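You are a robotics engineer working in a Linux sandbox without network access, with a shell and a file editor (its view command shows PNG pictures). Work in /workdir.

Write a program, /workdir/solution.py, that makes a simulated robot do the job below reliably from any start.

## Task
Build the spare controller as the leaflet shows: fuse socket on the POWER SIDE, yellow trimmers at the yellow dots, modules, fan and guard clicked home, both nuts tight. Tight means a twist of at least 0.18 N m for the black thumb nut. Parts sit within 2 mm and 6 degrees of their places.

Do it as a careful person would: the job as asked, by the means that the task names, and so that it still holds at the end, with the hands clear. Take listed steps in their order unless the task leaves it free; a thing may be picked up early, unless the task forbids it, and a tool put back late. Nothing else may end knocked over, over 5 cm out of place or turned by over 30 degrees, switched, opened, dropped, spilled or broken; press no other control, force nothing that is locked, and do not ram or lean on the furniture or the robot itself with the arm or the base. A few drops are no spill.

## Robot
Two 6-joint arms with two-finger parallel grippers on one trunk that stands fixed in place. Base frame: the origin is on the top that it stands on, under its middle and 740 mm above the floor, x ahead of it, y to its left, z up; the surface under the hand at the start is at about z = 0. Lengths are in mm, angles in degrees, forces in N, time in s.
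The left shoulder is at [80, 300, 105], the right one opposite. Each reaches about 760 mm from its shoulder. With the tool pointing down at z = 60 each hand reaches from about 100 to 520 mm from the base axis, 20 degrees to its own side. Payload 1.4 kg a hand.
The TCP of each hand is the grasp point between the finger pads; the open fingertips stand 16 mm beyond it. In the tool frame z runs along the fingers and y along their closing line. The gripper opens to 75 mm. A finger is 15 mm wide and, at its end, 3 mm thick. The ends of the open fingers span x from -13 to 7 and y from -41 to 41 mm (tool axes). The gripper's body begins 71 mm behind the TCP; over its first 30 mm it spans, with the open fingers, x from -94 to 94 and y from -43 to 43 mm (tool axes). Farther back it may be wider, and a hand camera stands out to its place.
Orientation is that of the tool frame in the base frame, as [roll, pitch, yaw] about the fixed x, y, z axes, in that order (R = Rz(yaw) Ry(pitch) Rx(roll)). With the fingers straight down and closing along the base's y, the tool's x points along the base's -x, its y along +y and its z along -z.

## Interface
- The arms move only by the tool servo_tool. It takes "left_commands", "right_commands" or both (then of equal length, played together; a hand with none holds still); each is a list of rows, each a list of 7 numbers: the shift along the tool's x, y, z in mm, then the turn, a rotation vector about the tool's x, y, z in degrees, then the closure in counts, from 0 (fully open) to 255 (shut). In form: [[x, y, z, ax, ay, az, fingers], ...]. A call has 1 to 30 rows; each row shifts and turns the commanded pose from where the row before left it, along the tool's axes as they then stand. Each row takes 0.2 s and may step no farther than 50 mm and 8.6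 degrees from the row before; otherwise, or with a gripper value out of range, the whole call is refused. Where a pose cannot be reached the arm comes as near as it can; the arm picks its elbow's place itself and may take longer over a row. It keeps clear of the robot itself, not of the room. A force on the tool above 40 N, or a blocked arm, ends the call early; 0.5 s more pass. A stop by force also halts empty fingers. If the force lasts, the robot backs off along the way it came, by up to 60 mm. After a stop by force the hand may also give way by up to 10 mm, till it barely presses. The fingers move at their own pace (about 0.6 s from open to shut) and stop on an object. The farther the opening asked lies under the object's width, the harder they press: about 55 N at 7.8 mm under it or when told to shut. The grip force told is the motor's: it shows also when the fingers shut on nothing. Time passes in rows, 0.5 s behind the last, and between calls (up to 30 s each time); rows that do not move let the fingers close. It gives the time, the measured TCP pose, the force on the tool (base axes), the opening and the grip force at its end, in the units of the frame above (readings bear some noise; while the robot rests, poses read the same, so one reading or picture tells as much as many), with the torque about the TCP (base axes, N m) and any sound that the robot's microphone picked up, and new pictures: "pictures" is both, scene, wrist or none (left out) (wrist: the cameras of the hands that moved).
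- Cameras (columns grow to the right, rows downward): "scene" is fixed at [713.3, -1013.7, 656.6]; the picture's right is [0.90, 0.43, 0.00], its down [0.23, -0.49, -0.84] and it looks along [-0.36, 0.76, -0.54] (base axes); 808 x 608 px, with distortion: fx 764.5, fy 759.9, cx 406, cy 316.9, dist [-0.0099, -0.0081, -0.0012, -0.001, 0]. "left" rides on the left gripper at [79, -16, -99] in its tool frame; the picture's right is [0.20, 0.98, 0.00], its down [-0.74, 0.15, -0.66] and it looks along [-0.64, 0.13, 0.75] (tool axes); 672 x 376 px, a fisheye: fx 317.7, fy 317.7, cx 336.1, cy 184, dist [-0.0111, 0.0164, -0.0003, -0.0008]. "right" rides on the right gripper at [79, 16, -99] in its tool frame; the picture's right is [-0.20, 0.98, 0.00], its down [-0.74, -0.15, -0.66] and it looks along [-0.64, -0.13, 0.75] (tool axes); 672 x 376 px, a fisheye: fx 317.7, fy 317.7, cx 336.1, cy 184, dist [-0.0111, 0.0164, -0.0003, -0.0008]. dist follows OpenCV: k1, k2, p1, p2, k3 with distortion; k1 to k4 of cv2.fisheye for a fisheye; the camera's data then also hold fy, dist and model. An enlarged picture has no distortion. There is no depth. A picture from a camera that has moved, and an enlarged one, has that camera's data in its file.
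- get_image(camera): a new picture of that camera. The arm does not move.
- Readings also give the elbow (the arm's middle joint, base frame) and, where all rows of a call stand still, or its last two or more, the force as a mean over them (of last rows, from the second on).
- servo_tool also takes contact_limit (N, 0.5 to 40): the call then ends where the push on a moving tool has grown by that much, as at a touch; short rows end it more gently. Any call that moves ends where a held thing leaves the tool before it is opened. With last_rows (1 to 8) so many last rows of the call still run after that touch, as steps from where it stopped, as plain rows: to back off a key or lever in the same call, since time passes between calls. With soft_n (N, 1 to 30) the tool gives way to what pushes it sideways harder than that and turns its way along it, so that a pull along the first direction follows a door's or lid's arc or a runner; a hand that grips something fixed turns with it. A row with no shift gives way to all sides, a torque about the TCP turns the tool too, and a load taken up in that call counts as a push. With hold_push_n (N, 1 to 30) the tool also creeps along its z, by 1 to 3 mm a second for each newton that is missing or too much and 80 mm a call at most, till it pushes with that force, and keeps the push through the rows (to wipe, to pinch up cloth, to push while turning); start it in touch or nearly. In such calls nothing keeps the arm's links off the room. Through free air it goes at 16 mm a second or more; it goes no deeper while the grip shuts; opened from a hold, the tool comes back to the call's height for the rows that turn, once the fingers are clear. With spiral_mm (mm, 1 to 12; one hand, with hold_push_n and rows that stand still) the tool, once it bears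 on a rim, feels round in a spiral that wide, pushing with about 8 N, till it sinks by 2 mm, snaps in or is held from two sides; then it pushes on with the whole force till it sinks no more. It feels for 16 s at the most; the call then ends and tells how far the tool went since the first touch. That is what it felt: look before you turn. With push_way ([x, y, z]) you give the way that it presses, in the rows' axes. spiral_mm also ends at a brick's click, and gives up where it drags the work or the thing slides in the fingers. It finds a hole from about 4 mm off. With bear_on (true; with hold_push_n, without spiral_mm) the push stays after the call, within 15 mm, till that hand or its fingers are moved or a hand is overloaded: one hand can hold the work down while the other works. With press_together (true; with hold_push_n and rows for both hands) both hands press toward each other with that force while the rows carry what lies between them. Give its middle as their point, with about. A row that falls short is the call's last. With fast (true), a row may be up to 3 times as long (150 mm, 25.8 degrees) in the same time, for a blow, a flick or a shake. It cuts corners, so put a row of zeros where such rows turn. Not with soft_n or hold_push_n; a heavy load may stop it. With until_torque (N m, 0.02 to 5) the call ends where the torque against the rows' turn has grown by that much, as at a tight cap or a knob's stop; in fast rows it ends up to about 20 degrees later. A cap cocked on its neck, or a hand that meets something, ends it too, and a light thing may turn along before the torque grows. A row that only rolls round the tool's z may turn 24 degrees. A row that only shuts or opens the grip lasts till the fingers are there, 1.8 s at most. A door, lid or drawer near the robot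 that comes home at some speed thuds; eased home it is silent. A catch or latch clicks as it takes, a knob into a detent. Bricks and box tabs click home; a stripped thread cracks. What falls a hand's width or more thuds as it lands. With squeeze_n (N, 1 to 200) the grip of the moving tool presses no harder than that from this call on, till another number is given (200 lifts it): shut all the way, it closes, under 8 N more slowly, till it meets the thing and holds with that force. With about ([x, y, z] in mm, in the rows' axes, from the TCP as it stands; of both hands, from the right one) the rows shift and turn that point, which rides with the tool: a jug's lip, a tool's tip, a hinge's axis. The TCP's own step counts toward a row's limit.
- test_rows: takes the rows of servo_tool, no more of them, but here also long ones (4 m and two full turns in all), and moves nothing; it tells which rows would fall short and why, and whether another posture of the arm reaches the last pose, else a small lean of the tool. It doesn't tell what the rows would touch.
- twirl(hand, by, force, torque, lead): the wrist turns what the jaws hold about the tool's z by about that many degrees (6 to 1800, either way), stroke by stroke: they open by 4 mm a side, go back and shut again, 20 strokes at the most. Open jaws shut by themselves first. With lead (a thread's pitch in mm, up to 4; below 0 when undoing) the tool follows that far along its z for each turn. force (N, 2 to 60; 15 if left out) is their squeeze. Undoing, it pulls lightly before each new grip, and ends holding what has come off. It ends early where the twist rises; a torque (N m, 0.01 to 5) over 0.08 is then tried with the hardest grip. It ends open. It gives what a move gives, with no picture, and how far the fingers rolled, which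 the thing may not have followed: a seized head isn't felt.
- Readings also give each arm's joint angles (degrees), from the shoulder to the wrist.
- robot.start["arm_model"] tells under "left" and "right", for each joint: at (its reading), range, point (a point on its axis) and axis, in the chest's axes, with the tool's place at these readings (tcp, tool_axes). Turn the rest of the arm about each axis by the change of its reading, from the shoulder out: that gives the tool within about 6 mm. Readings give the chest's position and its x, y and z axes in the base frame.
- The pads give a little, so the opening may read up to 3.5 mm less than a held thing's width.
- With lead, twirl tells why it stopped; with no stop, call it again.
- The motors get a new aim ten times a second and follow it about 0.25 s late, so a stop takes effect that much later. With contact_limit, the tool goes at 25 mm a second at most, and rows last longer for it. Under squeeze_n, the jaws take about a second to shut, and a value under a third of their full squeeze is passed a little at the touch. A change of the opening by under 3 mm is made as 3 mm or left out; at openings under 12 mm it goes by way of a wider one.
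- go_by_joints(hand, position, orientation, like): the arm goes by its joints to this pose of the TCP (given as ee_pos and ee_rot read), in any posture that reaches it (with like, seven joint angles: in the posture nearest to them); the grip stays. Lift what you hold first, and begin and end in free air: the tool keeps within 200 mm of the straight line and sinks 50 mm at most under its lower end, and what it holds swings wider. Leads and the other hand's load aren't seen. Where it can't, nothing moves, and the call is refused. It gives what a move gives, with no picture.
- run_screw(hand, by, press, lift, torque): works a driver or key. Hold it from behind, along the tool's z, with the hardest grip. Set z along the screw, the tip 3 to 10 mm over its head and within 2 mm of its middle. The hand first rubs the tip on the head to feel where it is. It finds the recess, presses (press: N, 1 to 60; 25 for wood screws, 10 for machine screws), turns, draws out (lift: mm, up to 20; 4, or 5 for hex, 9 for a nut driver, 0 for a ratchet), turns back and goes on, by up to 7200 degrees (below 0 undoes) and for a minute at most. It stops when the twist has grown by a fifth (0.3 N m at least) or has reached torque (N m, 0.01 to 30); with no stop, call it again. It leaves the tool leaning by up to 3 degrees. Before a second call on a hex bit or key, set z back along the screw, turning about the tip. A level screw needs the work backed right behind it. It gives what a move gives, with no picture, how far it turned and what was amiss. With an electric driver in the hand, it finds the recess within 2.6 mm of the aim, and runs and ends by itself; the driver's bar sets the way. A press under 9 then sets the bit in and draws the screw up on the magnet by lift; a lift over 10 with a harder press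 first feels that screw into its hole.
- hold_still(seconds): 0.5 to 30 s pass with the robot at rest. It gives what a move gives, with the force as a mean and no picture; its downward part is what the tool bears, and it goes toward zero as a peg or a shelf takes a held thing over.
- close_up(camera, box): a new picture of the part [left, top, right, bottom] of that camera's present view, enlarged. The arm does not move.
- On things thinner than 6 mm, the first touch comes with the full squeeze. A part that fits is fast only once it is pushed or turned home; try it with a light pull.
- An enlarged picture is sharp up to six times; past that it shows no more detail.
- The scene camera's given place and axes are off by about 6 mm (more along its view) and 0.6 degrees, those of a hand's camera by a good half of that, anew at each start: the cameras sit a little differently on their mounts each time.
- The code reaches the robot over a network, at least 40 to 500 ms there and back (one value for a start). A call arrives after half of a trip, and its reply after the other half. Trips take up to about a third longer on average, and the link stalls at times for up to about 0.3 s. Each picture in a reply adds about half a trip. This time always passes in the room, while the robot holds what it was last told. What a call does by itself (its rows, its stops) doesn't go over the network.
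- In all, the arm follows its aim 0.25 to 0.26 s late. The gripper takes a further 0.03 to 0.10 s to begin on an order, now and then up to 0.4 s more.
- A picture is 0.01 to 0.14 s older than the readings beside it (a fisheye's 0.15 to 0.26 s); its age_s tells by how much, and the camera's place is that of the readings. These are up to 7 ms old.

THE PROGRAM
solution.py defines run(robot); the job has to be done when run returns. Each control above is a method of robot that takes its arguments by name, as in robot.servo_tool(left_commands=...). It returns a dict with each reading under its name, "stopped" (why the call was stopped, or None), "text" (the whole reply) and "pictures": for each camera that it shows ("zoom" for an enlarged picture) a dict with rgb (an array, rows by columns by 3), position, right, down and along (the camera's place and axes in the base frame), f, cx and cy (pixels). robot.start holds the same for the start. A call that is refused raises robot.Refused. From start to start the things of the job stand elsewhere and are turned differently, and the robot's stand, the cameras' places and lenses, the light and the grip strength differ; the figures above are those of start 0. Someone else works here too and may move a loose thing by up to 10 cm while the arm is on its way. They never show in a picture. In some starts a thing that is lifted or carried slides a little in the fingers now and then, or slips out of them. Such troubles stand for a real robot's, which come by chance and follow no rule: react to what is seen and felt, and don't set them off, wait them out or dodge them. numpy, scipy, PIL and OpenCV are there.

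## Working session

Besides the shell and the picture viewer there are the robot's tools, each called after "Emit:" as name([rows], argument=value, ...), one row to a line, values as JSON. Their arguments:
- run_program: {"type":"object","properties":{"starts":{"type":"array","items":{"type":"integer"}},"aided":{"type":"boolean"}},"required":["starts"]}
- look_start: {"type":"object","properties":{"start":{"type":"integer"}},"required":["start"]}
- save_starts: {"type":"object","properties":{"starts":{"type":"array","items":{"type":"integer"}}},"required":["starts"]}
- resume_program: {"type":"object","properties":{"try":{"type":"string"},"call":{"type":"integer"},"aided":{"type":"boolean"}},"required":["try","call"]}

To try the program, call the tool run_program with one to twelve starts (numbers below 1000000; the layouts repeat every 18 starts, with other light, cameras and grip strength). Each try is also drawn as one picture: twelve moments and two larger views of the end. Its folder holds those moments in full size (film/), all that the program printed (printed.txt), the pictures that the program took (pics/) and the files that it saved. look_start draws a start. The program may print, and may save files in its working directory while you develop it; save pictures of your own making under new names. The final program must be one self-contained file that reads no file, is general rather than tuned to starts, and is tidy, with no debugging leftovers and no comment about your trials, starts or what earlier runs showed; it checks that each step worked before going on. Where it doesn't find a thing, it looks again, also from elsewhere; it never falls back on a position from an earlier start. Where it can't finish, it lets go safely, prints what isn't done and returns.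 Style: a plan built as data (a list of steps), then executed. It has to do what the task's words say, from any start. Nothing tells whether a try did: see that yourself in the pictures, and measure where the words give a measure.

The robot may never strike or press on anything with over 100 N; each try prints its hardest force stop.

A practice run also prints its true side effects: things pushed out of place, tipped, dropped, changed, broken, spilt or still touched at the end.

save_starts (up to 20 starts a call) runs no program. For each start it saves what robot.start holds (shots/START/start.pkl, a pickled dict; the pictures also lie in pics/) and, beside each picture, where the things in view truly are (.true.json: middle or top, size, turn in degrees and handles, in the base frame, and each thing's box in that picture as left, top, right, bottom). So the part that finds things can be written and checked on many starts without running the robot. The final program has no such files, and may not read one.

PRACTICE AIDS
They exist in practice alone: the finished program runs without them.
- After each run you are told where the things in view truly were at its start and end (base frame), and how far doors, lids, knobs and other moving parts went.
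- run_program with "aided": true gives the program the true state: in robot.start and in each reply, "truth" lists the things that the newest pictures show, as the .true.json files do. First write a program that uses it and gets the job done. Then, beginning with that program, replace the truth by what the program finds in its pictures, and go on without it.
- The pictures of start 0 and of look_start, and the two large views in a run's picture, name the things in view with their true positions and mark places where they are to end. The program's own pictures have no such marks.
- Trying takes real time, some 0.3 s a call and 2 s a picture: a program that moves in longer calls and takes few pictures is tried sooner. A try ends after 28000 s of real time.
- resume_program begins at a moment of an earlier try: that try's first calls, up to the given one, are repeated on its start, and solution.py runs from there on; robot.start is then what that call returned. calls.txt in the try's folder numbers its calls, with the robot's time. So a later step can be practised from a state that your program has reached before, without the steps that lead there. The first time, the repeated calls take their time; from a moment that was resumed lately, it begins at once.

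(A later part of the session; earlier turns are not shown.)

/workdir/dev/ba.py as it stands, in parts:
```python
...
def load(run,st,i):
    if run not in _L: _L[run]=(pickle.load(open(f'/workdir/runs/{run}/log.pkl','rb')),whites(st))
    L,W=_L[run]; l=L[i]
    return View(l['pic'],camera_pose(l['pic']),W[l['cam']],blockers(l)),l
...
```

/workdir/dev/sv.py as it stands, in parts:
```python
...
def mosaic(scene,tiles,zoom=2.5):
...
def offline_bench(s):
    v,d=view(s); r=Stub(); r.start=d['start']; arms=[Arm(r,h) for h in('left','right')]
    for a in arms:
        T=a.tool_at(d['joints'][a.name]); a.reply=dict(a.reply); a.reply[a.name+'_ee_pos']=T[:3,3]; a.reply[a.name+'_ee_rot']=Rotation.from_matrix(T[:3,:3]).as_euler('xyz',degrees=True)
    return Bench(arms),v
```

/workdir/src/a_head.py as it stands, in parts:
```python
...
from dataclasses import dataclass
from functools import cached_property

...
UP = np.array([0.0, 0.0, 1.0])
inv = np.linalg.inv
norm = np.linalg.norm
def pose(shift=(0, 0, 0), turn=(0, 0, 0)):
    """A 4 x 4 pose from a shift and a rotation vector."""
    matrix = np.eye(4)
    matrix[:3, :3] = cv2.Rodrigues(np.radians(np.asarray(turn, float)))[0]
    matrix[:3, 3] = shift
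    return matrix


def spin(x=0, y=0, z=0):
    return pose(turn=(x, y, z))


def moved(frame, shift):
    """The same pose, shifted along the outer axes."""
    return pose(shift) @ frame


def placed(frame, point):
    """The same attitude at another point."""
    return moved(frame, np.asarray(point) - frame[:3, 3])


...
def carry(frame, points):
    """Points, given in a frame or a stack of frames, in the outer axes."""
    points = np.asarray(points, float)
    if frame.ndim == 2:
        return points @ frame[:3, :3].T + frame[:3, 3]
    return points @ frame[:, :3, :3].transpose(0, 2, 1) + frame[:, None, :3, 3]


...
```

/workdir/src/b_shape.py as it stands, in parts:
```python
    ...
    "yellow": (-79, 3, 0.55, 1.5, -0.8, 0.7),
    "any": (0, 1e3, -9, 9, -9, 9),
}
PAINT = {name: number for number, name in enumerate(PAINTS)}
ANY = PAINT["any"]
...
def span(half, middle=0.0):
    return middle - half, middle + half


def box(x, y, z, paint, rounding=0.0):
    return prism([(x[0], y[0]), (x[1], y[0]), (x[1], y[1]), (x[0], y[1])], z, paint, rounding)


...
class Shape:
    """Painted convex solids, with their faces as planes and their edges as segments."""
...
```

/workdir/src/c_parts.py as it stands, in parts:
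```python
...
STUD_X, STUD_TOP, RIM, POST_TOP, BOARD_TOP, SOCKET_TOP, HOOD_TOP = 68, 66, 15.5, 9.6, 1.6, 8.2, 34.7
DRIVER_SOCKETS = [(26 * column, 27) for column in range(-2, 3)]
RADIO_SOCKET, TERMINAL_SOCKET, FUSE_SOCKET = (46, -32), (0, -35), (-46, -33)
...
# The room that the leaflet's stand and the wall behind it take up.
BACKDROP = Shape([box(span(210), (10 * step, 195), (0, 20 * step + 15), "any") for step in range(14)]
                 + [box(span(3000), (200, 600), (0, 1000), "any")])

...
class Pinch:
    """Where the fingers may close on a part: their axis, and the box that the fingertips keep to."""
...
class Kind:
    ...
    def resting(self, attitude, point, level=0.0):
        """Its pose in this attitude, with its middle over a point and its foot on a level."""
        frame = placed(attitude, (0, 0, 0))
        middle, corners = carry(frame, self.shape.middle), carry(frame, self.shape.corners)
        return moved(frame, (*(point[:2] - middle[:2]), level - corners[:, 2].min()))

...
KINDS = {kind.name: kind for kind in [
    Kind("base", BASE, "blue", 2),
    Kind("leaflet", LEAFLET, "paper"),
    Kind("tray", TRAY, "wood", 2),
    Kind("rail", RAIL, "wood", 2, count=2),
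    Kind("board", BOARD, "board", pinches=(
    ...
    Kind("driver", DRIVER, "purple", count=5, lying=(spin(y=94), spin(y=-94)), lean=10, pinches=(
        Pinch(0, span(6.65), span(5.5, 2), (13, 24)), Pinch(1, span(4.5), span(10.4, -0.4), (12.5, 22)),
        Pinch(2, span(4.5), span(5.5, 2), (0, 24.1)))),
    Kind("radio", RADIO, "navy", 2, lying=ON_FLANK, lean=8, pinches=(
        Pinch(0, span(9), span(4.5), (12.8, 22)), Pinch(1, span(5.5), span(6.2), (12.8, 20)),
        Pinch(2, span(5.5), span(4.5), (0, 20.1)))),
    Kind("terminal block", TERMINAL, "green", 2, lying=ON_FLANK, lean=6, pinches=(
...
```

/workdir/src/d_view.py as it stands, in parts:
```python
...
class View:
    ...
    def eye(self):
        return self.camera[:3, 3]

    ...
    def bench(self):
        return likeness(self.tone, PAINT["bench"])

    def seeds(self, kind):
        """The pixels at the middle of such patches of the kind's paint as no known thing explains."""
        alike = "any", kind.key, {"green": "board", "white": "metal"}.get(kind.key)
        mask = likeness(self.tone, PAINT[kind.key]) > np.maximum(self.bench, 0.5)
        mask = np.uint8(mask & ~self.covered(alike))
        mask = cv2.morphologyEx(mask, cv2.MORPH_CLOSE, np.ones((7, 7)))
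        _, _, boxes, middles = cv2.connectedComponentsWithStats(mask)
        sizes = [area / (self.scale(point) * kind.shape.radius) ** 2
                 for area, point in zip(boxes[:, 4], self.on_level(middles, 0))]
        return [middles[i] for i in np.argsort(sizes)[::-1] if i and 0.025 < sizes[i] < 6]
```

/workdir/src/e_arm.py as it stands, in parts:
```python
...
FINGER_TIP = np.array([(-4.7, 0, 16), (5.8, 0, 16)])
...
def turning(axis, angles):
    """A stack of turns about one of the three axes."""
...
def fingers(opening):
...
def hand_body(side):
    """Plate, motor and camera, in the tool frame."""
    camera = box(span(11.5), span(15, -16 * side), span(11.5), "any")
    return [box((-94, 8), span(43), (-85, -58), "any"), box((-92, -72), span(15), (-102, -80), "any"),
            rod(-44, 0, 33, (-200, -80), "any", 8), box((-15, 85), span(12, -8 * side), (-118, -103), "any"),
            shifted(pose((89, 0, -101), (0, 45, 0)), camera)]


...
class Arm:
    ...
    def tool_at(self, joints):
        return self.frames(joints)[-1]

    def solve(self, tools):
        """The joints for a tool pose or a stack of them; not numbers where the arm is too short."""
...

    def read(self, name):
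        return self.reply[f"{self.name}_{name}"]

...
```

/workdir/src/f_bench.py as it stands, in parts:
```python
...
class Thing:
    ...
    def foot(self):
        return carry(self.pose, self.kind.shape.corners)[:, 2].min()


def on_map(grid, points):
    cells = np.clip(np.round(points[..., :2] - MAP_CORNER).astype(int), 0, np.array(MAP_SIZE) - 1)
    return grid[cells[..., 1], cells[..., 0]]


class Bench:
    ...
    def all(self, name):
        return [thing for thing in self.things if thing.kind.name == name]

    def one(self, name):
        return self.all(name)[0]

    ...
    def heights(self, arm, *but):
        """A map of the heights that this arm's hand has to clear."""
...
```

View /workdir/tmp/a.png

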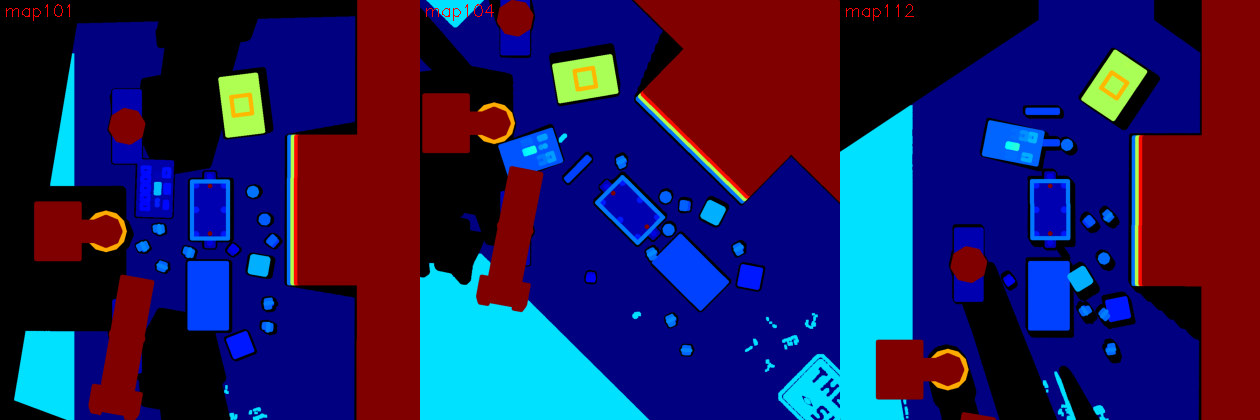

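```bash
cd /workdir
python3 - <<'E'
s=open('src/b_shape.py').read()
s=s.replace('''    "any": (0, 1e3, -9, 9, -9, 9),
''','''    "any": (0, 1e3, -9, 9, -9, 9),
    "other": (0, 1e3, -9, 9, -9, 9),
''')
open('src/b_shape.py','w').write(s)
s=open('src/e_arm.py').read()
s=s.replace('"any"','"other"')
s=s.replace('''    def read(self, name):''','''    def rise(self, joints, height):
        """Joints on a way up from these: straight up where the arm can, else by the shoulder."""
        path = [joints]
        steps = int(np.ceil(height / 8))
        for _ in range(steps):
            tool = self.tool_at(path[-1])
            straight = self.solve(moved(tool, height / steps * UP))
            lever = norm(tool[:2, 3] - self.foot[:2]) - 20
            swung = path[-1] - (0, np.degrees(height / steps / lever), 0, 0, 0, 0)
            easy = self.leeway(straight) > 1 and abs(straight - path[-1]).max() < 7
            path.append(straight if easy else swung)
        return path

    def read(self, name):''')
open('src/e_arm.py','w').write(s)
s=open('src/d_view.py').read()
s=s.replace('alike = "any", kind.key','alike = "other", kind.key')
open('src/d_view.py','w').write(s)
s=open('src/c_parts.py').read()
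s=s.replace('(0, 20 * step + 15), "any")','(0, 20 * step + 15), "other")').replace('(0, 1000), "any")','(0, 1000), "other")')
s=s.replace("Pinch(1, span(4.5), span(10.4, -0.4), (12.5, 22)),\n        Pinch(2","Pinch(1, span(4.5), span(7.1, 2.9), (16.5, 27)),\n        Pinch(1, span(5), span(11), (4, 16)), Pinch(2")
s=s.replace("Pinch(1, span(5.5), span(6.2), (12.8, 20)),\n        Pinch(2","Pinch(1, span(5.5), span(6.2), (12.8, 22)),\n        Pinch(0, span(12.5), span(5), (4, 16)), Pinch(2")
s=s.replace("Pinch(0, span(9), span(4.5), (12.8, 22))","Pinch(0, span(9), span(4.5), (12.8, 23))")
s=s.replace("Pinch(0, span(6.65), span(5.5, 2), (13, 24))","Pinch(0, span(6.65), span(5.5, 3), (13, 24))").replace("Pinch(2, span(4.5), span(5.5, 2), (0, 24.1))","Pinch(2, span(4.5), span(5.5, 3), (0, 24.1))")
open('src/c_parts.py','w').write(s)
s=open('src/a_head.py').read()
s=s.replace("import cached_property","import cache, cached_property")
open('src/a_head.py','w').write(s)
E
cat > src/h_plan.py <<'E'


# ---------------------------------------------------------------- grips and routes

GRIP_STEP = 3
GAP, TIGHT_GAP = 4.0, 1.6       # between an open finger and the part: as a rule, and where room is short


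@cache
def hand_skin(side, opening):
    """Points on the hand, their normals, and the height by which each has to clear things."""
    near = Shape([solid for solid in fingers(opening) if solid.top[0, 2] > 0])
    far = Shape([solid for solid in fingers(opening) if solid.top[0, 2] < 0] + hand_body(side))
    points, normals = map(np.concatenate, zip(near.skin(3), far.skin(7)))
    return points, normals, 0.7 + 0.02 * norm(points - (0, 0, 16), axis=1)


@cache
def crate(kind, margin):
    """Points on the box round a part, and their normals."""
    corners = kind.shape.corners
    return Shape([box(*zip(corners.min(0) - margin, corners.max(0) + margin), "any")]).skin(6)


@dataclass
class Grip:
    """The tool's pose in a part's frame, and the part's width between the fingers."""
    pose: np.ndarray
    width: float
    clean: bool = True      # whether the fingers meet the part nowhere but on the pinch


@cache
def grips_on(kind):
    """For each pinch and either way round, a full circle of grips about the closing line."""
    grips = []
    for pinch, flip in itertools.product(kind.pinches, (1, -1)):
        window = np.array([pinch.x, pinch.y, pinch.z], float)
        middle, half, axis = window.mean(1), np.ptp(window, axis=1) / 2, np.eye(3)[pinch.axis]
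        width = 2 * half[pinch.axis]
        skin = np.r_[hand_skin(1, round(width + 1, 1))[0], hand_skin(1, round(width + 2 * GAP))[0]]
        skin = skin[norm(skin, axis=1) < 2 * kind.shape.radius + 16]
        for angle in range(0, 360, GRIP_STEP):
            way = carry(spin(*axis * angle), np.roll(axis, 1))
            frame = np.eye(4)
            frame[:3, :3] = np.c_[np.cross(flip * axis, way), flip * axis, way]
            tip = middle + np.clip(2.5 * way, -1, 1) * (half - 5.25 * abs(frame[:3, 0]))
            frame = placed(frame, tip) @ pose(-FINGER_TIP)
            points = carry(frame, skin)
            points = points[norm(points - kind.shape.middle, axis=1) < kind.shape.radius, None]
            inside = (points > kind.shape.bounds[:, 0]) & (points < kind.shape.bounds[:, 1])
            grips.append(Grip(frame, width, not inside.all(2).any()))
    return grips


def tilt_of(tools):
    return np.degrees(np.arccos(np.clip(-tools[..., 2, 2], -1, 1)))


@dataclass
class Room:
    """The room that one arm has for one part."""
    arm: Arm
    heights: np.ndarray

    def clearance(self, frames, points, normals, slack=0.0):
        """How far the points stay over everything, in each of these frames."""
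        low = (normals @ frames[:, 2, :3].T).min(1) < -0.03
        world = carry(np.float32(frames), points[low])
        return (world[..., 2] - on_map(self.heights, world) - np.broadcast_to(slack, low.shape)[low]).min(1)

    def costs(self, tools, opening, headroom=0.0):
        """What it costs to come down to each of these tool poses; endless where the arm cannot."""
        leeway = self.arm.leeway(self.arm.solve(tools))
        if headroom:
            leeway = np.minimum(leeway, self.arm.leeway(self.arm.solve(moved(tools, headroom * UP))) + 2)
        costs, able = np.full(len(tools), np.inf), leeway > 3
        if able.any():
            clear = self.clearance(tools[able], *hand_skin(self.arm.side, round(opening)))
            cost = 0.02 * np.maximum(15 - leeway[able], 0) + 0.002 * tilt_of(tools[able])
            costs[able] = np.where(clear > 0, cost, np.inf)
        return costs

    def table(self, frames, grips, gap, headroom=0.0):
        """The costs of all grips on a part in each of these frames, which differ only in place and yaw."""
        costs = np.full((len(frames), len(grips)), np.inf)
        for number, grip in enumerate(grips):
            tool = frames[0] @ grip.pose
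            if abs(tool[2, 1]) < 0.6 and tilt_of(tool) < 62:
                costs[:, number] = self.costs(frames @ grip.pose, grip.width + 2 * gap, headroom)
        return costs


@dataclass
class Goal:
    """Where a part is to go, and how it may be held on the way down to there."""
    poses: list
    headroom: float = 0.0
    tilt: float = 6.0

    def costs(self, room, grips):
        """For each of the poses and each grip."""
        costs = []
        for frame in self.poses:
            tilts = tilt_of(frame @ np.array([grip.pose for grip in grips]))
            cost = room.table(frame[None], grips, TIGHT_GAP, self.headroom)[0]
            costs.append(np.where(tilts <= self.tilt, cost + 0.01 * tilts, np.inf))
        return np.array(costs)


class Route:
    """The cheapest chain of grips and stopovers that takes a thing to its goal."""

    def __init__(self, bench, thing, goal, random, stops=120):
        self.kind, self.goal = thing.kind, goal
        self.rooms = [Room(arm, bench.heights(arm, thing)) for arm in bench.arms]
        grips = grips_on(self.kind)
        unclean = np.where([grip.clean for grip in grips], 0, np.inf)
        self.stops = self.find_stops(bench, thing, random, stops)
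        tables = [np.stack([room.table(frames, grips, GAP) for room in self.rooms], 1) for frames in self.stops]
        picks = np.concatenate(tables) + unclean + 1
        drops = np.concatenate([self.with_leans(tables[0])] + tables[1:]) + unclean
        places = np.concatenate(self.stops)[:, :2, 3]
        detours = sum(norm(places - end[:2, 3], axis=1) for end in [thing.pose] + goal.poses[:1]) / 2000
        values = np.array([goal.costs(room, grips).min(0, initial=np.inf) for room in self.rooms]) \
            if goal.poses else np.full(picks.shape[1:], np.inf)
        for _ in range(3):
            self.worth = (picks + values).min((1, 2)) + detours if goal.poses else detours
            values = np.minimum(values, (drops + self.worth[:, None, None]).min(0))
        self.cost = np.inf
        for skew, gap, extra in ((0, GAP, 0), (0, TIGHT_GAP, 0.6), (15, 6, 1), (-15, 6, 1), (30, 8, 2), (-30, 8, 2)):
            if extra < self.cost - values.min() - 1:
                turn = pose(thing.middle) @ spin(z=skew) @ pose(-thing.middle)
                totals = np.array([room.table((turn @ thing.pose)[None], grips, gap)[0] for room in self.rooms])
                totals += values + unclean + extra + 1
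                arm, grip = np.unravel_index(totals.argmin(), totals.shape)
                if totals.min() < self.cost:
                    self.cost, self.room, self.gap = totals.min(), self.rooms[arm], gap
                    self.grip = Grip(inv(thing.pose) @ turn @ thing.pose @ grips[grip].pose, grips[grip].width)

    def find_stops(self, bench, thing, random, count):
        """For each rest of the part, poses on bare bench."""
        taken = ~bench.bare | (np.minimum(*(room.heights for room in self.rooms)) > 0)
        space = cv2.distanceTransform(np.uint8(~taken), cv2.DIST_L2, 3)
        points = bench.one("base").middle[:2] + random.uniform(-420, 420, (60 * count, 2))
        size = np.ptp(self.kind.shape.corners, axis=0)
        points = points[on_map(space, points) > max(size[1] / 2 + 10, 30)][:10 * count]
        stops = []
        for rest in self.kind.rests:
            frames = turning(2, random.uniform(0, 360, len(points))) @ self.kind.resting(rest, np.zeros(2))
            frames[:, :2, 3] += points
            frames = frames[~on_map(taken, carry(frames, crate(self.kind, 10)[0][::5])).any(1)]
            stops.append(frames[random.permutation(len(frames))[:count]])
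        return [frames for frames in stops if len(frames)]

    def with_leans(self, costs):
        """A part that is let go with a lean needs only the room of the grip that is so much steeper."""
        circles = costs.reshape(costs.shape[:2] + (-1, 360 // GRIP_STEP))
        steps = int(self.kind.lean // GRIP_STEP)
        return np.min([np.roll(circles, step, -1) + 0.4 * (step / max(steps, 1)) ** 2
                       for step in range(-steps, steps + 1)], 0).reshape(costs.shape)
E
sed -i 's/^FINGER_TIP = .*/FINGER_TIP = np.array([0.55, 0, 16])/' src/e_arm.py
cat >> dev/sv.py <<'E'
def saved_bench(s):
    b,v=offline_bench(s); T,seen,bare=pickle.load(open(f'/workdir/tmp/bench{s}.pkl','rb'))
    b.things=[Thing(KINDS[n],P,1.5) for n,P in T]; b.seen,b.bare=[np.unpackbits(x).reshape(b.seen.shape)>0 for x in(seen,bare)]
    B=b.one('base')
    if carry(inv(B.pose),b.one('leaflet').middle)[1]<0: B.pose=B.pose@spin(z=180)
    for a in b.arms:
        T=a.tool_at(np.array([135*a.side,0,55,85,0,0.])); a.reply[a.name+'_ee_pos']=T[:3,3]; a.reply[a.name+'_ee_rot']=Rotation.from_matrix(T[:3,:3]).as_euler('xyz',degrees=True)
    return b
E
cat > tmp/p1.py <<'E'
import sys; sys.path.insert(0,'/workdir/dev')
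from sv import *
rng=np.random.default_rng(0); z=POST_TOP+BOARD_TOP
STEPS=[('board',(0,0,POST_TOP),70,25)]+[('driver',(*p,z),25,6) for p in DRIVER_SOCKETS]+[('radio',(*RADIO_SOCKET,z),25,50),('terminal block',(*TERMINAL_SOCKET,z),25,50),('fuse',(*FUSE_SOCKET,z),25,50),('hood',(0,0,RIM),60,25),('fan',(0,0,RIM+HOOD_TOP),20,10),('guard',(0,0,RIM+HOOD_TOP+19.2),15,10),('nut',(68,0,66),10,1),('nut',(-68,0,66),10,1)]
for s in eval(sys.argv[1]):
    b=saved_bench(s); B=b.one('base').pose; out=[]; t0=time.time()
    for x in b.things:
        if x.kind.pinches and (abs(carry(inv(B),x.middle)[:2])<(83,53)).all():
            r=Route(b,x,Goal([]),rng); out.append(f'evict {r.cost:.1f}'); x.pose=r.stops[-1][0]
    for n,p,head,tilt in STEPS:
        L=[x for x in b.all(n) if not x.seated]
        if not L: out.append(n[:3]+' -'); continue
        x=L[0]; g=Goal([B@pose(p)@t for t in x.kind.turns],head,tilt); r=Route(b,x,g,rng)
        out.append(f'{n[:3]} {r.cost:.1f}'+(r.room.arm.name[0] if r.cost<99 else f'!!{min(norm(x.middle[:2]-a.foot[:2]) for a in b.arms):.0f},{r.worth.min():.1f}'))
        x.pose=g.poses[0]; x.seated=True; x.error=.5
    print(s,f'{time.time()-t0:.0f}s',' '.join(out),flush=True)
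E
export OMP_NUM_THREADS=1; python3 tmp/p1.py '[100,101,103,104]' > tmp/o1 2>&1 & python3 tmp/p1.py '[108,110,111,112]' > tmp/o2 2>&1; wait; cat tmp/o1 tmp/o2
```

```text
100 46s evict 1.1 boa 1.2l dri 3.8l dri 2.6l dri 3.9l dri 2.8l dri 3.7l rad 2.8r ter 2.7l fus - hoo 1.4l fan 1.0l gua 1.0l nut 1.0l nut 1.0l
101 31s boa 1.1l dri 2.6r dri 3.6r dri 3.6l dri 2.9r dri 2.6r rad 1.7l ter 1.6r fus inf!!391,1.2 hoo 1.1l fan 1.2r gua 1.2r nut 2.2r nut 1.0l
103 31s boa 1.0r dri 3.7r dri 2.9r dri 2.4r dri 2.6r dri 3.6r rad 5.0r ter 2.8r fus - hoo 1.1r fan 2.3r gua 2.4r nut 1.0r nut 1.1r
104 32s boa 1.1r dri 5.0r dri 3.8r dri 3.5r dri 3.5r dri - rad 3.8r ter 3.6r fus inf!!257,1.1 hoo 1.2r fan 2.3r gua inf!!686,1.3 nut 1.0r nut 1.0r
108 54s evict 1.1 evict inf boa 1.1r dri inf!!730,1.2 dri 4.1r dri 2.6r dri 4.0r dri 5.0r rad 2.7r ter 3.6r fus inf!!297,1.1 hoo 1.2r fan 4.4r gua 2.5r nut 1.1r nut 2.1r
110 39s boa 1.0r dri 4.1r dri inf!!605,1.2 dri 3.6r dri 3.5r dri 4.2r rad 3.8r ter 3.5r fus inf!!476,1.2 hoo 1.1r fan 3.5r gua 4.5r nut 2.3r nut 1.0r
111 23s boa 1.0l dri 2.5l dri 2.8l dri 2.5l dri 3.7l dri - rad 2.5l ter - fus inf!!161,1.1 hoo 1.5l fan 1.0l gua 1.0l nut 1.0l nut 1.0l
112 24s boa 1.0l dri 3.7l dri 2.8l dri 2.5l dri 5.8l dri - rad - ter 2.9l fus 3.0l hoo 2.6l fan 1.0l gua 1.0l nut 1.0l nut 1.7l
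```

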